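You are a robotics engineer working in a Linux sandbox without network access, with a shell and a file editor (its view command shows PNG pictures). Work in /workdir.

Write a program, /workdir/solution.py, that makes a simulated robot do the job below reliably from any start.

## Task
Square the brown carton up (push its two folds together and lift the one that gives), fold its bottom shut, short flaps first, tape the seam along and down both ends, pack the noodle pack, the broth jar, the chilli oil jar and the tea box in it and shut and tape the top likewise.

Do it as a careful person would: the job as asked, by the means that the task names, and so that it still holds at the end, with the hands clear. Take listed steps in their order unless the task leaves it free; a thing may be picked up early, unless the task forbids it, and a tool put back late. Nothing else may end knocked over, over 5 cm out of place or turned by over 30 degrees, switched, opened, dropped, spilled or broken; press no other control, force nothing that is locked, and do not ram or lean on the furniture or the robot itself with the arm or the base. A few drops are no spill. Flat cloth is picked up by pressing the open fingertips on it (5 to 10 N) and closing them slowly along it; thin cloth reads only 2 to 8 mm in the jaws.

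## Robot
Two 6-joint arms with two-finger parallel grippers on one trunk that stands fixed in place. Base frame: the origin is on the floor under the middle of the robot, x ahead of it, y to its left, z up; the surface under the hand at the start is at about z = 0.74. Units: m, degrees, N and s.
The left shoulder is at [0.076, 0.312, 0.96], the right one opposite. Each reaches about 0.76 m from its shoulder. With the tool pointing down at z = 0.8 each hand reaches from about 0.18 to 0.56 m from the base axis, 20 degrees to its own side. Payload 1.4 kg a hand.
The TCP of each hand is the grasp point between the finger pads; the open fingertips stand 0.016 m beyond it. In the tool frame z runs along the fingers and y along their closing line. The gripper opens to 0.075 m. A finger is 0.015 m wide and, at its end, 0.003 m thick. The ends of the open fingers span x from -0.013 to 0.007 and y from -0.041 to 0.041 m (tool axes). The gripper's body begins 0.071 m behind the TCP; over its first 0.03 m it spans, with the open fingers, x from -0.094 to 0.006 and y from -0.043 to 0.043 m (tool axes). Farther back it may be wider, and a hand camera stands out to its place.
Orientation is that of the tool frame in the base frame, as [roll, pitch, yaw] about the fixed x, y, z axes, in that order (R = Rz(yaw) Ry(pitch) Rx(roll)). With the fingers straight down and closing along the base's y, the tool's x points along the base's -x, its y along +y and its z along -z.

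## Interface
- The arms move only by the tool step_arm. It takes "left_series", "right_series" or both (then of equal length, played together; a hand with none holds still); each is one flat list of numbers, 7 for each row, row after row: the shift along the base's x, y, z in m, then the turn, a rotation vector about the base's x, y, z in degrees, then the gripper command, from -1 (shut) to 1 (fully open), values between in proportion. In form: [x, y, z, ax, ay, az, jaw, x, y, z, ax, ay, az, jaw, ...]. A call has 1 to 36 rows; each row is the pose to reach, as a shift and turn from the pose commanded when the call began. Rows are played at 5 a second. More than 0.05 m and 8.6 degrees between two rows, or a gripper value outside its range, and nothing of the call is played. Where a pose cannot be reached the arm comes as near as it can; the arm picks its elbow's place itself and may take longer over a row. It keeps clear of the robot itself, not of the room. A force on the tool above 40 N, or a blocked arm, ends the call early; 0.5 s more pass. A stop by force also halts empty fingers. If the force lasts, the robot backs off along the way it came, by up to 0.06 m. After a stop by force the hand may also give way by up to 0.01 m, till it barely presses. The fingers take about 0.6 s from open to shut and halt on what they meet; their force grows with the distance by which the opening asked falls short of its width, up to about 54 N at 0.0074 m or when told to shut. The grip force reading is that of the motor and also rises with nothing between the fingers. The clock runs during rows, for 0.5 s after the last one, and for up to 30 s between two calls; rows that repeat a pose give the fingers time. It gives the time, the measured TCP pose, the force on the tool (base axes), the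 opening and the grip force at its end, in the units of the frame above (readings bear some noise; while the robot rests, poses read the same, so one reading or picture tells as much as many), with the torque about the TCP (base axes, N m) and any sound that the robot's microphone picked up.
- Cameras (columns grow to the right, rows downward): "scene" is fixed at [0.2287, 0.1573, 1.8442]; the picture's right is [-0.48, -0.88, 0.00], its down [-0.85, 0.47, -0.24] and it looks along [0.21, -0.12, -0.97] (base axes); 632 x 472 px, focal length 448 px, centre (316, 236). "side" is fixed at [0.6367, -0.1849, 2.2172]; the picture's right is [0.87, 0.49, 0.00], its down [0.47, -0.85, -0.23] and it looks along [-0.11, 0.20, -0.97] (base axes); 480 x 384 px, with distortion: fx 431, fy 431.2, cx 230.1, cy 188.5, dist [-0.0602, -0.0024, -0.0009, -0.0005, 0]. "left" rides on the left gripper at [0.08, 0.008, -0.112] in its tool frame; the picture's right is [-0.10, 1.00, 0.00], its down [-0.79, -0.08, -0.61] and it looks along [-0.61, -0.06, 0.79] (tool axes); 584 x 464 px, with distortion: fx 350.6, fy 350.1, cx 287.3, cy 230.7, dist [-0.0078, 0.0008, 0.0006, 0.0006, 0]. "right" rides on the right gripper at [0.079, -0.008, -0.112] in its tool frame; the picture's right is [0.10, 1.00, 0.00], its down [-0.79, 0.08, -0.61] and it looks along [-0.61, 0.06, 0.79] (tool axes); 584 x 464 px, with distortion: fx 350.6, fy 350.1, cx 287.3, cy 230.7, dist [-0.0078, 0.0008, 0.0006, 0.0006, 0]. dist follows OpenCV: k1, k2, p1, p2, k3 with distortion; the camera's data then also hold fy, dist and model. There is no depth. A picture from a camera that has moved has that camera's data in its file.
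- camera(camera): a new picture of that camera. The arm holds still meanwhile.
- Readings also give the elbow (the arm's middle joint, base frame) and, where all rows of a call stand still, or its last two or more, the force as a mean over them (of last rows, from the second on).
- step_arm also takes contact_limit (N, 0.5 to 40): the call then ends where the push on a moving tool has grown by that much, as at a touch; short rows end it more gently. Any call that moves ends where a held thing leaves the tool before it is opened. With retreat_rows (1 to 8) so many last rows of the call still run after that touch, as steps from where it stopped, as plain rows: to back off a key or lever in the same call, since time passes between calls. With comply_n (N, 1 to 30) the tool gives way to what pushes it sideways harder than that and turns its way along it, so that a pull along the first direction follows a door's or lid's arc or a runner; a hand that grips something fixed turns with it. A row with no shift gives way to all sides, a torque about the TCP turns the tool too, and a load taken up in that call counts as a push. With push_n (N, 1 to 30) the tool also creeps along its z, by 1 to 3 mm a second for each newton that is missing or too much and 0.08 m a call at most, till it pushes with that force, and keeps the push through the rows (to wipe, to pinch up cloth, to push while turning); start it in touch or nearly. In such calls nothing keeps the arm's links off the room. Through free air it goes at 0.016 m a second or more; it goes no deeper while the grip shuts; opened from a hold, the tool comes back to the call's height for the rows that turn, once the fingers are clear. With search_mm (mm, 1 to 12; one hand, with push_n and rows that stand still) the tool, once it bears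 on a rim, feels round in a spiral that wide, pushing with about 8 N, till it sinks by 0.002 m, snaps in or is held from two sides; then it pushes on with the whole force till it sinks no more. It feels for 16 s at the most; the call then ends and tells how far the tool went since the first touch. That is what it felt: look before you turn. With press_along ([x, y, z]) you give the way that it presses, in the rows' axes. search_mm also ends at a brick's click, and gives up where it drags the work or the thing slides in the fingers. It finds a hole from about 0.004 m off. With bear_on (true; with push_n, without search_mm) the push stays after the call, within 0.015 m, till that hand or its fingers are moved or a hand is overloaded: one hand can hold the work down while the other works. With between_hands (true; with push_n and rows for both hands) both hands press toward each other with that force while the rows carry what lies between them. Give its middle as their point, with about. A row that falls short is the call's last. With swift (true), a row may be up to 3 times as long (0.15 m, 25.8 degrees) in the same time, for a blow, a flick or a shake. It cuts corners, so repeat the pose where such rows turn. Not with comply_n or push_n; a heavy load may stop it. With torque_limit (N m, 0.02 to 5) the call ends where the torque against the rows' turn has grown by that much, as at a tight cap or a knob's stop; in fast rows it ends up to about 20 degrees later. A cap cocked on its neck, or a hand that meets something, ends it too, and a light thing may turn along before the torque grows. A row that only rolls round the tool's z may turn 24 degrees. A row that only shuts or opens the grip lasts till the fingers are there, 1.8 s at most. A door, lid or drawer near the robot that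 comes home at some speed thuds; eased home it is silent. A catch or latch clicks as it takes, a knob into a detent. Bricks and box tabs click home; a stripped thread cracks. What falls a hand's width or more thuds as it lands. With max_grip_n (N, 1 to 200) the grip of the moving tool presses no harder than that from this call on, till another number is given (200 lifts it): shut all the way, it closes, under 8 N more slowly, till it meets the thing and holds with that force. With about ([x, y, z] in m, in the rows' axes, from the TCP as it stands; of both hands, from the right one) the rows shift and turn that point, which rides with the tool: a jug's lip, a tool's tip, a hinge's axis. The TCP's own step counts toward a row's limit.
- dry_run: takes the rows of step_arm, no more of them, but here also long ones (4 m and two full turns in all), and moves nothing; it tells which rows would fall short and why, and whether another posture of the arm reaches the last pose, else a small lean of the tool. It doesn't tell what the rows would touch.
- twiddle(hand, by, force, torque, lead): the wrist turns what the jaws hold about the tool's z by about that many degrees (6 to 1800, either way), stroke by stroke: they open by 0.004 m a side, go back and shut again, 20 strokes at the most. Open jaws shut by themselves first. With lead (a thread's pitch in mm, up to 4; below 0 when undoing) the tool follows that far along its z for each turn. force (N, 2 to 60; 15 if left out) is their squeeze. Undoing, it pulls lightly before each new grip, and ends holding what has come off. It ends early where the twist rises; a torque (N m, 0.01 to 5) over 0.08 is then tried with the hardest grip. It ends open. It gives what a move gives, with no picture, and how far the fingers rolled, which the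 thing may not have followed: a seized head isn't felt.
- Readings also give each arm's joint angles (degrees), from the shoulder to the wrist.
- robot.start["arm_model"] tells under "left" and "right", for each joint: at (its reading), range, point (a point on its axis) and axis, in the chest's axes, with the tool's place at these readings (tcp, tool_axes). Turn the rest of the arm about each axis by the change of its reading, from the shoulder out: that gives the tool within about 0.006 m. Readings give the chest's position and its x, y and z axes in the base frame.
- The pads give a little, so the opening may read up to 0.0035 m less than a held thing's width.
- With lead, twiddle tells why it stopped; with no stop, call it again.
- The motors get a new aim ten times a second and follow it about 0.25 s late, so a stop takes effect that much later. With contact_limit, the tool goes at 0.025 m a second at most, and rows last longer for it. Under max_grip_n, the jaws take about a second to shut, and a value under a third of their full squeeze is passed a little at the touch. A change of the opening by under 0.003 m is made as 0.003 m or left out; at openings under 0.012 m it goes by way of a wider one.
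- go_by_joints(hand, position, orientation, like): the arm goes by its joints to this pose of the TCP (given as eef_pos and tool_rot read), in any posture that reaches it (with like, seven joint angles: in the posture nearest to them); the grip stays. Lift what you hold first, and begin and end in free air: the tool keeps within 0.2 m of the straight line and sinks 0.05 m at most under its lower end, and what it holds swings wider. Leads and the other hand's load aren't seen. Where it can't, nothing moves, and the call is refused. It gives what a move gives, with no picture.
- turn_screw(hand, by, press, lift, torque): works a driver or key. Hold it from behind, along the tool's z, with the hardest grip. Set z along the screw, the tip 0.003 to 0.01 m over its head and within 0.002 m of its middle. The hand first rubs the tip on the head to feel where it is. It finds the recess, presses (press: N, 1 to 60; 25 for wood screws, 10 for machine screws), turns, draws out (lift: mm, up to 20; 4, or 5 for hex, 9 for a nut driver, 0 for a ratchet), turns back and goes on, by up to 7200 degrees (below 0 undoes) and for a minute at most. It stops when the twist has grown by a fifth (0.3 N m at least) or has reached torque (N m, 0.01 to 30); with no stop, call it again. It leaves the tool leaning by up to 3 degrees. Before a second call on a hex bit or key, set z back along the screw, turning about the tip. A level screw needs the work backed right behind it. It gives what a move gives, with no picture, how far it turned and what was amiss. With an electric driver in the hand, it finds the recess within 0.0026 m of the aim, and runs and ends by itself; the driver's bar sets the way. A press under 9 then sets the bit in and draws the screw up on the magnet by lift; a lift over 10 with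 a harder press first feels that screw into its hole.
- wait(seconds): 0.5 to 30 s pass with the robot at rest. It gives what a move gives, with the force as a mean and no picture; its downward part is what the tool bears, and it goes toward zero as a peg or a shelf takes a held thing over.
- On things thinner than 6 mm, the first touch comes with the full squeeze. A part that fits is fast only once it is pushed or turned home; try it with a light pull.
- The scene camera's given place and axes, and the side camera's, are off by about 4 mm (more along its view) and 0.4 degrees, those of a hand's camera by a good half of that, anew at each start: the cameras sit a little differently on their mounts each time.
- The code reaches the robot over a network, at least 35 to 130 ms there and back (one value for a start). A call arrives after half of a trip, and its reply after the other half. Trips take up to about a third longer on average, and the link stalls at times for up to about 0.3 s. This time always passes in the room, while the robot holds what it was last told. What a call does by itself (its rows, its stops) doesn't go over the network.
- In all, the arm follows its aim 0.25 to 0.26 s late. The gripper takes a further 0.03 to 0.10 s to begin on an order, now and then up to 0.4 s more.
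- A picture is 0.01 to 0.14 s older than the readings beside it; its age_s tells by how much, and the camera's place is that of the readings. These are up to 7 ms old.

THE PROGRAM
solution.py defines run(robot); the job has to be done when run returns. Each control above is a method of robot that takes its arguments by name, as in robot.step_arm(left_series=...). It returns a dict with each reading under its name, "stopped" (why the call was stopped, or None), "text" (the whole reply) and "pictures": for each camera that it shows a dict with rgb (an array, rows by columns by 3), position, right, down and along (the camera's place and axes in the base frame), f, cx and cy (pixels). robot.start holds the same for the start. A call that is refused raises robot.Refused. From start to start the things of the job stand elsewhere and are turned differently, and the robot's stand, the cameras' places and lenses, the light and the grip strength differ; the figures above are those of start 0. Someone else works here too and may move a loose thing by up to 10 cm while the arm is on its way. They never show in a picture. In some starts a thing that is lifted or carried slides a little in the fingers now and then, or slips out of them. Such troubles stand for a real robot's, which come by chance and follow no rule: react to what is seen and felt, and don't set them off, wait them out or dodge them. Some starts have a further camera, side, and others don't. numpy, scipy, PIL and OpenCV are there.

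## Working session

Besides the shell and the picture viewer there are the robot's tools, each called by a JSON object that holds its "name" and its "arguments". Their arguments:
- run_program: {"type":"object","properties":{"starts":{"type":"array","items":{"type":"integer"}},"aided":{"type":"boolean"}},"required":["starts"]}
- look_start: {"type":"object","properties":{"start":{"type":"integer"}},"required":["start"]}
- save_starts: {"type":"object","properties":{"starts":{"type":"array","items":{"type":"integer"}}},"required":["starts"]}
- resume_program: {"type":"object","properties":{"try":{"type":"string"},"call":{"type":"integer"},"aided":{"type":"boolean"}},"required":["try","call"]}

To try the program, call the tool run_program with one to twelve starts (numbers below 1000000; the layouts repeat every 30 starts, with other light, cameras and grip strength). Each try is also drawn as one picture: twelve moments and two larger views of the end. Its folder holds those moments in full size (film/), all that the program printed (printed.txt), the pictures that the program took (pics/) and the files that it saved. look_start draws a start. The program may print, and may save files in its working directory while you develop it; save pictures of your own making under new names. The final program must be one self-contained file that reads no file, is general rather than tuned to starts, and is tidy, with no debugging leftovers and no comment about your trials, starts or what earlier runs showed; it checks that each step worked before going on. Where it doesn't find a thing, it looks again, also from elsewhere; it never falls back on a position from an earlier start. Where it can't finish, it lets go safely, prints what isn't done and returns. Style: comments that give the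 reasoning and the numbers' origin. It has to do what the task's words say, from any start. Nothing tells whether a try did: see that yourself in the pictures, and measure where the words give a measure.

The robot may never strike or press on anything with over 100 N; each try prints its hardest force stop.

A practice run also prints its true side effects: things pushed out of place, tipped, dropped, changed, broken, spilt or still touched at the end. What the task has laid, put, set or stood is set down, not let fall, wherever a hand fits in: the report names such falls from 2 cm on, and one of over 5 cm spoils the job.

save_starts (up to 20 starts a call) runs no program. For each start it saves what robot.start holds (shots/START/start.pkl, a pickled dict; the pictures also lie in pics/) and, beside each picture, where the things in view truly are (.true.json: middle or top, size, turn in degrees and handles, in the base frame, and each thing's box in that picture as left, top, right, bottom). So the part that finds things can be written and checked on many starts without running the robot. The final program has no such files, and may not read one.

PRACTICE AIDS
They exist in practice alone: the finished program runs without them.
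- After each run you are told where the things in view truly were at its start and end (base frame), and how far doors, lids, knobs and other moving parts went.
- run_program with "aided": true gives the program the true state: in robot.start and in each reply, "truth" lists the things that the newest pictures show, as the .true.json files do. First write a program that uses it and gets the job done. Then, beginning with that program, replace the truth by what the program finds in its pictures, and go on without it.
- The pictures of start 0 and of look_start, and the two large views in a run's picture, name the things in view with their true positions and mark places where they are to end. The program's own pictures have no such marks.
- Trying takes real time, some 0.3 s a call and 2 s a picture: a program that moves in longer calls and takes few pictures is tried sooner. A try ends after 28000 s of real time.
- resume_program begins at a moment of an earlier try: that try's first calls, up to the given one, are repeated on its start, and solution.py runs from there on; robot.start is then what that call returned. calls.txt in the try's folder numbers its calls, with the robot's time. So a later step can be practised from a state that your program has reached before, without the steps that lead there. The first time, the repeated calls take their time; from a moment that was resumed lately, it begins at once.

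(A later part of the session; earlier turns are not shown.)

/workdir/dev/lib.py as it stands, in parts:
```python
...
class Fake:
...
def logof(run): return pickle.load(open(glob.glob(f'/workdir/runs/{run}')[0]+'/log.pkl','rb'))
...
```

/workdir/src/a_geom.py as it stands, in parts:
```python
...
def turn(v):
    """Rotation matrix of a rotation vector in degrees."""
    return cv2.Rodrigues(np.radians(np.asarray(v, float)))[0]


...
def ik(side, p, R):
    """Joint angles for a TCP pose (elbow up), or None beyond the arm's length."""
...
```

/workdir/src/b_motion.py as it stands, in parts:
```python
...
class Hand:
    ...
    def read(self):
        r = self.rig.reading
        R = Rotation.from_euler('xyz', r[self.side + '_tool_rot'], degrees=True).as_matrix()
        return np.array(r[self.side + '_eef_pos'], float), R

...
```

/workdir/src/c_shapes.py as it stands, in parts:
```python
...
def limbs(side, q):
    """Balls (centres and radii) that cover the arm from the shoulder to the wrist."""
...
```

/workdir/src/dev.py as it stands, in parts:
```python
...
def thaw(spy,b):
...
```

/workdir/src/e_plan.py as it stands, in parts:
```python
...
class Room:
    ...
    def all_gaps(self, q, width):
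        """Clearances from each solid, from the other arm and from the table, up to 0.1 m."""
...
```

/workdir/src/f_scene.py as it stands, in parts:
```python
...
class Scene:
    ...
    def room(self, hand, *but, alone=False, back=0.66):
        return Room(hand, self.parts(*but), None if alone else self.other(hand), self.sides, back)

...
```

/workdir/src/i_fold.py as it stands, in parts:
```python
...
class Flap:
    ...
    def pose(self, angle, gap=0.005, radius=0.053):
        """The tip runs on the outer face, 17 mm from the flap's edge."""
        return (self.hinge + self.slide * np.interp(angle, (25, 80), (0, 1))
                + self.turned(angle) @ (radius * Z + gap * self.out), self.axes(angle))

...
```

```bash
cd /workdir && python3 - <<'EOF'
exec(open('/workdir/dev/lib.py').read())
L=logof('085_start1')
for n,name,k,e in L:
    if n in (342,348,349): print(n,name,len(k.get('left_series',[]))//7,e['left_eef_pos'],e['left_joint angles'],e['left_elbow'],e['left_contact_force'],[l for l in e['text'].split('\n') if 'leant' in l])
sc=thaw(Fake({}),[e for n,_,_,e in L if n==347][0]['scene']); print([(t.name,np.round(t.state[:3])) for t in sc.known])
h=sc.left; rows=np.array([k for n,_,k,e in L if n==348][0]['left_series']).reshape(-1,7); room=sc.room(h)
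for r in rows:
    q=ik('left',h.cmd[0]+r[:3],turn(r[3:6])@h.cmd[1]); c,rad=limbs('left',q); g=room.all_gaps(q,0)
    print(np.round(q),np.round(h.pose(q)[0],2),'min',g.argmin(),round(g.min(),3),'ymax',round((c[:,1]+rad).max(),3),'zmin',round((c[6:,2]-rad[6:]).min(),3))
EOF
```

```text
342 step_arm 7 [0.3706, 0.1663, 0.8169] [-4.2, 53.1, 0.0, 101.3, 49.7, 14.5, -26.2] [0.291, 0.3172, 1.1177] [-4.3, -4.5, 3.2] []
348 step_arm 20 [0.3684, 0.1583, 0.821] [-5.3, 58.1, 0.0, 107.5, 49.3, 16.4, 55.7] [0.3031, 0.3229, 1.0998] [-0.8, -0.7, 1.4] ['the left forearm leant on something, up to 13 N']
349 step_arm 3 [0.3646, 0.1582, 0.8222] [-5.4, 57.8, 0.0, 108.5, 49.6, 16.3, 56.0] [0.3021, 0.323, 1.1011] [4.0, 1.5, -4.9] []
[('carton', array([353.,   6., -91.])), ('tape gun', array([ 420., -460.,  170.])), ('noodle pack', array([732., 392., 137.])), ('broth jar', array([ 630., -429.,  150.])), ('chilli oil jar', array([ 600., -340.,  110.])), ('tea box', array([427., 392.,  48.]))]
[ -4.  55. 100.  52.  15. -28.] [0.37 0.17 0.82] min 30 0.004 ymax 0.375 zmin 0.79
[ -4.  53. 101.  52.  16. -24.] [0.37 0.17 0.83] min 30 -0.0 ymax 0.375 zmin 0.793
[ -5.  52. 102.  53.  16. -17.] [0.36 0.17 0.84] min 30 0.0 ymax 0.376 zmin 0.8
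[ -5.  51. 103.  53.  16. -10.] [0.36 0.17 0.85] min 30 0.002 ymax 0.377 zmin 0.802
[ -5.  51. 104.  54.  16.  -3.] [0.36 0.17 0.85] min 30 0.003 ymax 0.377 zmin 0.803
[ -5.  50. 105.  54.  16.   4.] [0.36 0.17 0.86] min 30 0.004 ymax 0.378 zmin 0.805
[ -5.  49. 106.  55.  16.  10.] [0.36 0.17 0.87] min 30 0.006 ymax 0.379 zmin 0.806
[ -5.  49. 107.  56.  16.  17.] [0.36 0.17 0.87] min 30 0.007 ymax 0.379 zmin 0.808
[ -5.  48. 107.  56.  16.  24.] [0.36 0.17 0.88] min 30 0.009 ymax 0.38 zmin 0.809
[ -5.  48. 108.  57.  16.  31.] [0.36 0.17 0.88] min 30 0.01 ymax 0.38 zmin 0.811
[ -6.  47. 109.  57.  16.  38.] [0.36 0.17 0.89] min 30 0.011 ymax 0.381 zmin 0.812
[ -6.  46. 110.  58.  17.  44.] [0.36 0.17 0.89] min 30 0.013 ymax 0.381 zmin 0.813
[ -6.  46. 111.  59.  17.  51.] [0.37 0.17 0.89] min 30 0.014 ymax 0.382 zmin 0.815
[ -6.  45. 111.  59.  17.  56.] [0.37 0.17 0.9 ] min 30 0.015 ymax 0.382 zmin 0.816
[ -6.  45. 111.  59.  17.  56.] [0.37 0.17 0.9 ] min 30 0.015 ymax 0.382 zmin 0.816
[ -6.  51. 109.  55.  17.  56.] [0.37 0.17 0.87] min 30 -0.013 ymax 0.382 zmin 0.788
[ -6.  56. 108.  51.  17.  56.] [0.37 0.17 0.84] min 30 -0.022 ymax 0.381 zmin 0.76
[ -6.  58. 107.  49.  17.  56.] [0.37 0.17 0.83] min 30 -0.021 ymax 0.38 zmin 0.748
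[ -6.  58. 107.  49.  17.  56.] [0.37 0.17 0.83] min 30 -0.021 ymax 0.38 zmin 0.748
[ -6.  58. 107.  49.  17.  56.] [0.37 0.17 0.83] min 30 -0.021 ymax 0.38 zmin 0.748
```

```bash
cd /workdir; ls; wc -l src/*.py exp/all.py exp/f.py; cat mk; cat src/z_run.py src/l_job.py src/dev.py exp/all.py exp/f.py
```

```text
__pycache__
build.sh
dev
exp
mk
old
pics
runs
shots
solution.py
src
start0
   195 src/a_geom.py
   297 src/b_motion.py
   215 src/c_shapes.py
   395 src/d_vision.py
   122 src/dev.py
   135 src/e_plan.py
   314 src/f_scene.py
   283 src/g_handle.py
   280 src/h_carton.py
   282 src/i_fold.py
   166 src/j_tape.py
    86 src/k_pack.py
    32 src/l_job.py
    11 src/z_run.py
    13 exp/all.py
     1 exp/f.py
  2827 total
#!/usr/bin/env python3
# mk experiment.py [run_prefix checkpoint]  -> solution.py (library + dev helpers + experiment); all starts of that run are embedded
import sys,glob,pickle
parts=sorted(glob.glob('/workdir/src/[a-y]_*.py'))+['/workdir/src/dev.py']+['/workdir/exp/'+f for f in sys.argv[1].split(',')]
s=''.join(open(f).read() for f in parts); R=[]
for run,ck in zip(sys.argv[2::2],sys.argv[3::2]):
    if ck[0]=='@':
        e=[e for k,name,a,e in pickle.load(open(glob.glob(f'/workdir/runs/{run}*/log.pkl')[0],'rb')) if k==int(ck[1:])][0]
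        R.append(pickle.dumps((int(ck[1:]),e['scene'],None)).hex())
    for f in sorted(glob.glob(f'/workdir/runs/{run}*/ck_{ck}.pkl')):
        b=open(f,'rb').read(); R.append(b.hex()); print('resume',f.split('/')[-2],pickle.loads(b)[0])
if R: s+=f'\nRESUME={R!r}\n'
compile(s,'solution.py','exec'); open('/workdir/solution.py','w').write(s)


def run(robot):
    scene = Scene(robot)
    for k, (name, step) in enumerate(STEPS):
        try:
            step(scene)
        except (Stuck, robot.Refused) as reason:
            print(f'Stopped, because {reason}. Not done:', '; '.join(name for name, _ in STEPS[k:]))
            break
    let_go(scene)


# ---------------------------------------------------------------- the job

STEPS = [('find the things', Scene.survey),
         ('make room', clear_away),
         ('square the carton up', square_up),
         ('stand it up', stand_up),
         ('fold the short bottom flaps', fold_shorts),
         ('fold the long bottom flaps', fold_longs),
         ('tape the bottom', tape),
         ('turn the carton over', turn_over),
         ('pack the goods', pack),
         ('fold the short top flaps', fold_shorts),
         ('fold the long top flaps', fold_longs),
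         ('tape the top', tape),
         ('put the tape gun back', put_back)]


def let_go(scene):
    """Take the pressure off, set down what is held, and raise the hands clear of everything."""
    failures = (Stuck, scene.rig.robot.Refused)
    for hand in scene.hands:
        with contextlib.suppress(*failures):
            if hand.push.any():
                back_off(scene, {hand: 0.04 * Z})
    for hand in scene.hands:
        with contextlib.suppress(*failures):
            if hand.held and hand.holds:
                put_aside(scene, hand, vec(0.4, 0.45 * hand.sign), hand.held.taken[:1])
            forget_load(hand)
            scene.rest(hand, jaw=1)

# ---- development only
import pickle, sys, os, time, io
np.set_printoptions(precision=3, suppress=True, linewidth=200)
QUIET=['out of reach','leant']
class Spy:
    """Logs every call; counts calls so that checkpoints can be resumed."""
    def __init__(s, robot, n0=0):
        s._r = robot; s.start = robot.start; s.Refused = robot.Refused; s.n = n0; s.log = []; s.truth = robot.start.get('truth', []); s.clock = 0; s.rd=robot.start; s.known={}
    def __getattr__(s, name):
        f = getattr(s._r, name)
        def call(**k):
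            r = f(**k); s.n += 1; s.truth = r.get('truth', []); s.clock = r.get('clock', s.clock)
            if r['stopped']: (note if 'held thing left' in r['stopped'] else print)(f'  ({s.n}) STOP', r['stopped'][:110])
            if 'thud' in r['text']: print(f'  ({s.n}) thud')
            for line in r['text'].split('\n'):
                if any(w in line for w in QUIET): print(f'  ({s.n})', line.replace('approached as far as the arm can','')[:170])
            e = {a: b for a, b in r.items() if a not in ('pictures',)}
            if name == 'camera':
                p = r['pictures'][k['camera']]
                cv2.imwrite(f"c{s.n:04d}_{k['camera']}.jpg", p['rgb'][:, :, ::-1], [1, 97, cv2.IMWRITE_JPEG_SAMPLING_FACTOR, 0x111111])
                e['cam'] = {a: b for a, b in p.items() if a != 'rgb'}; e['scene']=freeze(SCENE[0])
            s.known.update({t['name']:t for t in s.truth})
            s.log.append((s.n, name, k, e))
            return r
        return call
    def dump(s):
        pickle.dump(s.log, open('log.pkl', 'wb'))
SCENE=[None]; STEP=[0]
def freeze(sc):
    T=[sc.carton,sc.gun]+sc.goods
    return pickle.dumps(dict(hands={h.side:{k:(v if k!='held' else v and v.name) for k,v in h.__dict__.items() if k!='rig'} for h in sc.hands},
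        cams={n:{k:v for k,v in c.__dict__.items() if k!='hand'} for n,c in sc.cameras.items()},
        things={t.name:{k:v for k,v in t.__dict__.items() if k not in('shape','colours','dots','size','weight','period','spread')} for t in T}, known=[t.name for t in sc.known],
        reading={k:v for k,v in sc.rig.reading.items() if k not in('pictures','truth','text','arm_model')}, extra={k:v for k,v in sc.__dict__.items() if k in getattr(sc,'KEEP',())}))
def thaw(spy,b):
    d=pickle.loads(b); spy.start={**d['reading'],**spy.start,'pictures':{}}; sc=Scene(spy); T={t.name:t for t in [sc.carton,sc.gun]+sc.goods}
    for h in sc.hands: h.__dict__.update(d['hands'][h.side]); h.held=T.get(h.held)
    for n,c in d['cams'].items():
        k=Camera.__new__(Camera); k.__dict__.update(c); k.hand=getattr(sc.rig,n,None); sc.cameras[n]=k
        if k.hand: k.error=k.hand.error
    sc.fixed=[c for c in sc.cameras.values() if not c.hand]
    for n,t in d['things'].items(): T[n].__dict__.update(t)
    sc.known=[T[n] for n in d['known']]; sc.__dict__.update(d['extra']); return sc
def checkpoint(name, extra=None):
    sc=SCENE[0]; pickle.dump((sc.rig.robot.n, freeze(sc), STEP[0]), open(f'ck_{name}.pkl', 'wb'))
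    note(f'== {name} call {sc.rig.robot.n} t={sc.rig.robot.clock:.0f} cpu={time.process_time():.0f}')
def begin(robot):
    ck=None
    if 'RESUME' in globals():
        key=lambda r:np.r_[r['left_eef_pos'],r['right_eef_pos']]; C=[pickle.loads(bytes.fromhex(x)) for x in RESUME]
        ck=min(C,key=lambda c:norm(key(pickle.loads(c[1])['reading'])-key(robot.start))) if 'left_eef_pos' in robot.start else C[0]
    spy = Spy(robot, ck[0] if ck else 0)
    SCENE[0]=thaw(spy,ck[1]) if ck else Scene(spy)
    return SCENE[0], (ck[2] if ck else None)
def truth(cam=None):
    r=SCENE[0].rig.robot
    if cam: r.camera(camera=cam)
    return {t['name'].replace('brown carton ', ''): t for t in r.truth}
def nshow(*a): show(*a,print=note)
def show(tag, *hands, print=print):
    sc=SCENE[0]; o = f'({sc.rig.robot.n}) {tag}'
    for h in hands or sc.hands:
        o += f" |{h.side[0]} {np.round(h.at, 3)} e{np.round((h.at - h.aim) * 1000).astype(int)} F{np.round(h.force, 1)}"
        if h.width > 0.001 and h.jaw < opening(h.width) - 0.03: o += f' w{h.width}'
    print(o)
def flaps():
    t=truth(); return ' '.join(f"{''.join(w[0] for w in k.split())}={v['now']:.0f}" for k,v in sorted(t.items()) if 'now' in v and abs(v['now'])>2.5)
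def errors(*things):
    sc=SCENE[0]; K=sc.rig.robot.known; o=''
    for t in things or sc.known:
        tr=K.get({'tape gun':'red tape gun','carton':'brown carton inside'}.get(t.name,t.name))
        if not tr: o+=f' {t.name[:3]} ?'; continue
        c=np.array(tr.get('centre',tr.get('top')))
        if t is sc.carton and t.posture=='lying': u=Rz(tr['yaw'])@X; c=c+.039*cross(Z,u)+.07*cosd(t.state[SHEAR])*u
        o+=f" {t.name[:3]} {np.round(t.state[:2]-1000*c[:2]).astype(int)}"+(f"{wrap(t.yaw-tr['yaw'],t.period):.0f}" if t.period else '')
    return o
SLACK=[]
_j=Hand.joints
def _joints(self,p,R):
    SLACK.append((round(slack(self.solve(p-R@self.point,R))),self.side[0],self.rig.robot.n)); return _j(self,p,R)
Hand.joints=_joints
def slacks(lim=3):
    o={}
    for s,h,n in SLACK:
        if s<lim: o[(n,h)]=min(s,o.get((n,h),99))
    if o: print('slack',' '.join(f'{n}{h}:{s}' for (n,h),s in o.items()))
def run(robot):
    sc, extra = begin(robot)
    try: main(sc, extra)
    except Exception as e:
        import traceback; print(f'({sc.rig.robot.n})',repr(e)[:200],' '.join(f'{f.name}:{f.lineno}' for f in traceback.extract_tb(e.__traceback__)[2:]))
    finally: sc.rig.robot.dump(); slacks()
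def cstate():
    sc=SCENE[0]; c=sc.carton; r=sc.rig.robot; t={k.replace('brown carton ',''):v for k,v in r.known.items()}; n=truth()
    o=f'({r.n}) {c.posture} {np.round(c.state).astype(int).tolist()}'
    for k,v in n.items():
        if 'wall' in k and 'now' in v: o+=f" shear {180-v['now'] if 'back' in k else v['now']:.0f}"; break
    i=n.get('inside')
    if i: o+=f" in {i['top']} {i['yaw']}"
    return o+' '+' '.join(f"{''.join(w[0] for w in k.split()[:2])}={v['now']:.0f}" for k,v in sorted(n.items()) if 'flap' in k and abs(v['now'])>2.5)
_w=globals().get('watch')
def watch(sc,**k):
    f=_w(sc,**k); note(cstate(),f'sup {f.support:.2f} n{f.count} d{np.round(f.doubt[:4],1)}'); return f
def note(*a):
    print(*a,file=open('notes.txt','a'))

def gunerr():
    sc=SCENE[0]; t=truth().get('red tape gun'); g=sc.gun
    if t is None or g.grip is None: return 'gun -'
    p,G=compose(sc.right.tcp,g.grip); a,n=seam(sc.carton); e=np.array(t['centre'])-p; hd=np.array(t['handles'][0])-np.array(t['centre'])
    m=G@vec(-.0934,-.0182,0)
    i=truth().get('inside'); ro=f" roller {1000*(np.array(t['centre'])+G@ROLLER-1.4*(hd-m)-(i['top'] if i else sc.carton.centre))@n:.0f}"
    return f"gun e(s,l,z) {np.round(1000*vec(e@a,e@n,e[2])).astype(int)}{ro} handle {np.round(1000*vec((hd-m)@a,(hd-m)@n,(hd-m)[2])).astype(int)} tilt {t['tilt']}"
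def itemerr(h):
    t=truth().get(h.held.name)
    return '-' if t is None else f"e{np.round(1000*(vec(*t['centre'])-compose(h.tcp,h.held.grip)[0]))} tilt {t['tilt']}"
def packed():
    sc=SCENE[0]; t=truth('scene'); K=sc.rig.robot.known; i=K['brown carton inside']; a=Rz(wrap(i['yaw']-90,180)+90)@X; n=cross(a,Z); o=f"{i['top']} {i['yaw']}"
    for g in sc.goods:
        if g not in sc.known and g.name in t: d=vec(*t[g.name]['centre'])-i['top']; o+=f" | {g.name[:3]} {d@a*1e3:.0f},{d@n*1e3:.0f},{d[2]*1e3:.0f} tilt {t[g.name]['tilt']}"+(f" yaw {wrap(t[g.name]['yaw']-i['yaw'],g.period):.0f}" if g.period else '')
    return o

CK=['survey','clear','square','stood','shorts','longs','taped','upright','packed','tshorts','tlongs','ttaped','back']
def main(sc, extra):
    first=FIRST if 'FIRST' in globals() else extra or 0
    if not sc.gun.taken and getattr(sc.gun,'home',None): sc.gun.taken=[sc.gun.home]
    if not sc.gun.taken and first>6: sc.gun.taken=[sc.gun.pose()]
    o=[]
    try:
        for k in range(first, min(len(STEPS), globals().get('LAST',99)+1)):
            STEP[0]=k; STEPS[k][1](sc); STEP[0]=k+1; checkpoint(CK[k]); o.append(f'{CK[k]}:{sc.rig.robot.n}')
            if k<2: note(errors())
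    finally: print(' '.join(o), f't={sc.rig.robot.clock:.0f} cpu={time.process_time():.0f}')
    let_go(sc)
FIRST=8; LAST=8
```

```bash
cd /workdir; grep -n -E "\b(note|nshow|cstate|gunerr|itemerr|packed|checkpoint|TRACE)\b" src/[a-l]_*.py | cut -c1-210
```

```text
src/f_scene.py:31:    def note(self, thing, state):
src/f_scene.py:138:        note('sight', view.camera.name, seen(view).mean())
src/f_scene.py:203:                    self.note(thing, fit.state)
src/f_scene.py:222:        note('gauge', fit.state, round(fit.support, 2), fit.count, fit.doubt)
src/f_scene.py:264:                    self.note(thing, fit.state)
src/h_carton.py:95:        note('tips', force, *[f'{1000*(h.at[2]-z[h]):.1f}' for h in out])
src/h_carton.py:106:    note('radius', 1000*radius, 1000*(right.at-hinge), 1000*(left.at-corner), cstate())
src/h_carton.py:276:        note('face', carton.posture, light, np.median(face[..., 2]), taped_share(face))
src/i_fold.py:37:            note('glimpse', cstate(), f'sup {fit.support:.2f} n{fit.count}')
src/i_fold.py:98:        TRACE.append(f'{now:.0f}:{load:.1f}'+''.join(f'/{h.force@out:.0f},{h.force[2]:.0f}' for h in push if h not in flaps)); note(*[np.round(x,1) for h in push for x in (h.force,1000*(h.at-h.
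src/i_fold.py:111:    note(*TRACE); TRACE.clear()
src/i_fold.py:152:        note(cstate())
src/i_fold.py:230:    nshow('heel',right); note(cstate())
src/i_fold.py:233:    nshow('bar',right); note(cstate());
src/i_fold.py:236:        nshow(f'far {angle:.0f}'); note(cstate())
src/i_fold.py:250:    nshow('hop'); note(cstate())
src/i_fold.py:252:    nshow(f'far {angle:.0f}'); note(cstate())
src/i_fold.py:272:        note(cstate())
src/i_fold.py:282:TRACE=[]
src/j_tape.py:16:    nshow('astride',left); note(cstate())
src/j_tape.py:54:        note(f"{a@self.lid.along*1e3:.0f},{a@self.lid.across*1e3:.0f},{a[2]*1e3:.0f} F{self.hand.force@self.lid.along:.1f},{self.hand.force[2]:.1f}" + ' R' * heard.count(' rip') + ' SNAP' * ('s
src/j_tape.py:69:        note(gunerr(), f'aside {1000*self.aside:.1f}')
src/j_tape.py:100:        note('cut', 'snap' in self.scene.rig.heard)
src/j_tape.py:138:        note('taped', done, share, cstate())
src/k_pack.py:31:    note('moved', 1000*(carton.centre-before), cstate())
src/k_pack.py:40:        note(thing.name, np.round(1000*(hand.at-hand.aim)), hand.width, cstate().split('shear')[-1], itemerr(hand))
src/k_pack.py:47:    note('released', np.round(1000*(hand.at-p)), hand.width, cstate().split('shear')[-1])
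src/k_pack.py:57:    note('in slot', thing.name, np.mean(names == NAMES.index('card')))
src/k_pack.py:85:        checkpoint(thing.name[:3])
src/k_pack.py:86:    note(packed())
```

```bash
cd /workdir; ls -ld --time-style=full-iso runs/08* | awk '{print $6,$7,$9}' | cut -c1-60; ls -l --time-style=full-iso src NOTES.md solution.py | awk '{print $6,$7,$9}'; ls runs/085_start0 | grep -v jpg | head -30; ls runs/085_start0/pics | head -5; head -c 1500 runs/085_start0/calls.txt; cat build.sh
```

```text
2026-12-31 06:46:11.941430480 runs/080_start1
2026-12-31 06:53:52.725449915 runs/080_start2
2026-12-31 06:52:53.225447405 runs/080_start3
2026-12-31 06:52:57.633447591 runs/080_start5
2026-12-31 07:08:10.729486104 runs/081_start14
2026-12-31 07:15:59.269505866 runs/081_start20
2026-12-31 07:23:10.205524042 runs/081_start22
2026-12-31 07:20:41.013517750 runs/081_start28
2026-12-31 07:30:12.033541834 runs/082_start20
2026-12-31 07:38:53.353563823 runs/083_start28
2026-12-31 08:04:18.741628161 runs/084_start10
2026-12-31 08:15:19.925656049 runs/084_start11
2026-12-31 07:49:29.477590653 runs/084_start14
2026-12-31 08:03:01.685624911 runs/084_start4
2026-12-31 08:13:58.385652610 runs/084_start6
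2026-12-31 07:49:39.017591056 runs/084_start7
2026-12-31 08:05:32.521631273 runs/084_start8
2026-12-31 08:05:29.201631133 runs/084_start9
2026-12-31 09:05:13.693782321 runs/085_start0
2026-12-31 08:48:10.261739154 runs/085_start1
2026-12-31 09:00:17.045769809 runs/085_start10
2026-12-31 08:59:41.549768312 runs/085_start11
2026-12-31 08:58:32.353765393 runs/085_start14
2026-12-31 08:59:35.657768063 runs/085_start6
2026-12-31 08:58:33.973765461 runs/085_start7
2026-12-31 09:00:29.949770353 runs/085_start9
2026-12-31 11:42:14.748345500 NOTES.md
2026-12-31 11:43:23.224409013 solution.py
  
  
  
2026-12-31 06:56:08.807390605 a_geom.py
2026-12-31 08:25:36.801682068 b_motion.py
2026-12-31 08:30:53.637384029 c_shapes.py
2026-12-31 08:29:17.209125829 d_vision.py
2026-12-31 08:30:53.675159546 dev.py
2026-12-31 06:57:12.664341319 e_plan.py
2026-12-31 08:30:53.637780060 f_scene.py
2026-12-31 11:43:08.216236479 g_handle.py
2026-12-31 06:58:01.753283000 h_carton.py
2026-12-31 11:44:21.492148600 i_fold.py
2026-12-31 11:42:38.213230489 j_tape.py
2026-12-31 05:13:28.076956800 k_pack.py
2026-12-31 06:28:22.469168368 l_job.py
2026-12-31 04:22:04.990637137 z_run.py
calls.txt
ck_back.pkl
ck_bro.pkl
ck_chi.pkl
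ck_clear.pkl
ck_longs.pkl
ck_noo.pkl
ck_packed.pkl
ck_shorts.pkl
ck_square.pkl
ck_stood.pkl
ck_survey.pkl
ck_taped.pkl
ck_tea.pkl
ck_tlongs.pkl
ck_tshorts.pkl
ck_ttaped.pkl
ck_upright.pkl
film
film.png
log.pkl
notes.txt
pics
printed.txt
solution.py
000_left.json
000_left.png
000_right.json
000_right.png
000_scene.json
1 2.1 s step_arm
2 2.2 s camera
3 2.4 s camera
4 11.0 s step_arm
5 11.1 s camera
6 15.4 s step_arm
7 15.5 s camera
8 19.3 s step_arm
9 19.4 s camera
10 21.3 s step_arm
11 21.4 s camera
12 26.1 s step_arm
13 29.6 s step_arm
14 29.7 s camera
15 35.2 s step_arm
16 37.2 s step_arm
17 37.3 s camera
18 44.2 s step_arm
19 47.2 s step_arm
20 47.3 s camera
21 50.2 s step_arm
22 50.4 s camera
23 54.1 s step_arm
24 57.6 s step_arm
25 57.7 s camera
26 61.0 s step_arm
27 61.1 s camera
28 66.4 s step_arm
29 69.5 s step_arm
30 69.6 s camera
31 73.8 s step_arm
32 74.0 s camera
33 79.8 s step_arm
34 81.3 s step_arm
35 81.4 s camera
36 83.7 s step_arm
37 83.8 s camera
38 86.3 s step_arm
39 86.4 s camera
40 91.3 s step_arm
41 94.8 s step_arm
42 94.8 s camera
43 99.0 s step_arm
44 99.0 s camera
45 99.2 s camera
46 102.2 s camera
47 102.3 s camera
48 114.4 s step_arm
49 115.6 s step_arm
50 115.7 s camera
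51 117.4 s step_arm
52 118.6 s step_arm
53 119.8 s step_arm
54 123.5 s step_arm
55 124.9 s step_arm
56 130.8 s step_arm
57 132.9 s step_arm
58 134.1 s step_arm
59 135.7 s step_arm
60 137.9 s step_arm
61 139.6 s step_arm
62 144.5 s step_arm
63 145.7 s step_arm
64 146.9 s step_arm
65 148.2 s step_arm
66 148.3 s camera
67 149.9 s step_arm
68 154.2 s step_arm
69 155.6 s step_arm
70 161.6 s step_arm
71 162.8 s step_arm
72 164.0 s step_arm
73 165.6 s step_arm
74 167.8 s step_arm
75 169.2 s step_arm
76 169.4 s camera
77 169.6 s camera
78 179.2 s step_arm
79 180.4 s step_arm
80 181.7 s step_arm
81 183.5 #!/bin/bash
cd /workdir; cat "$@" > solution.py; python3 -m py_compile solution.py
```

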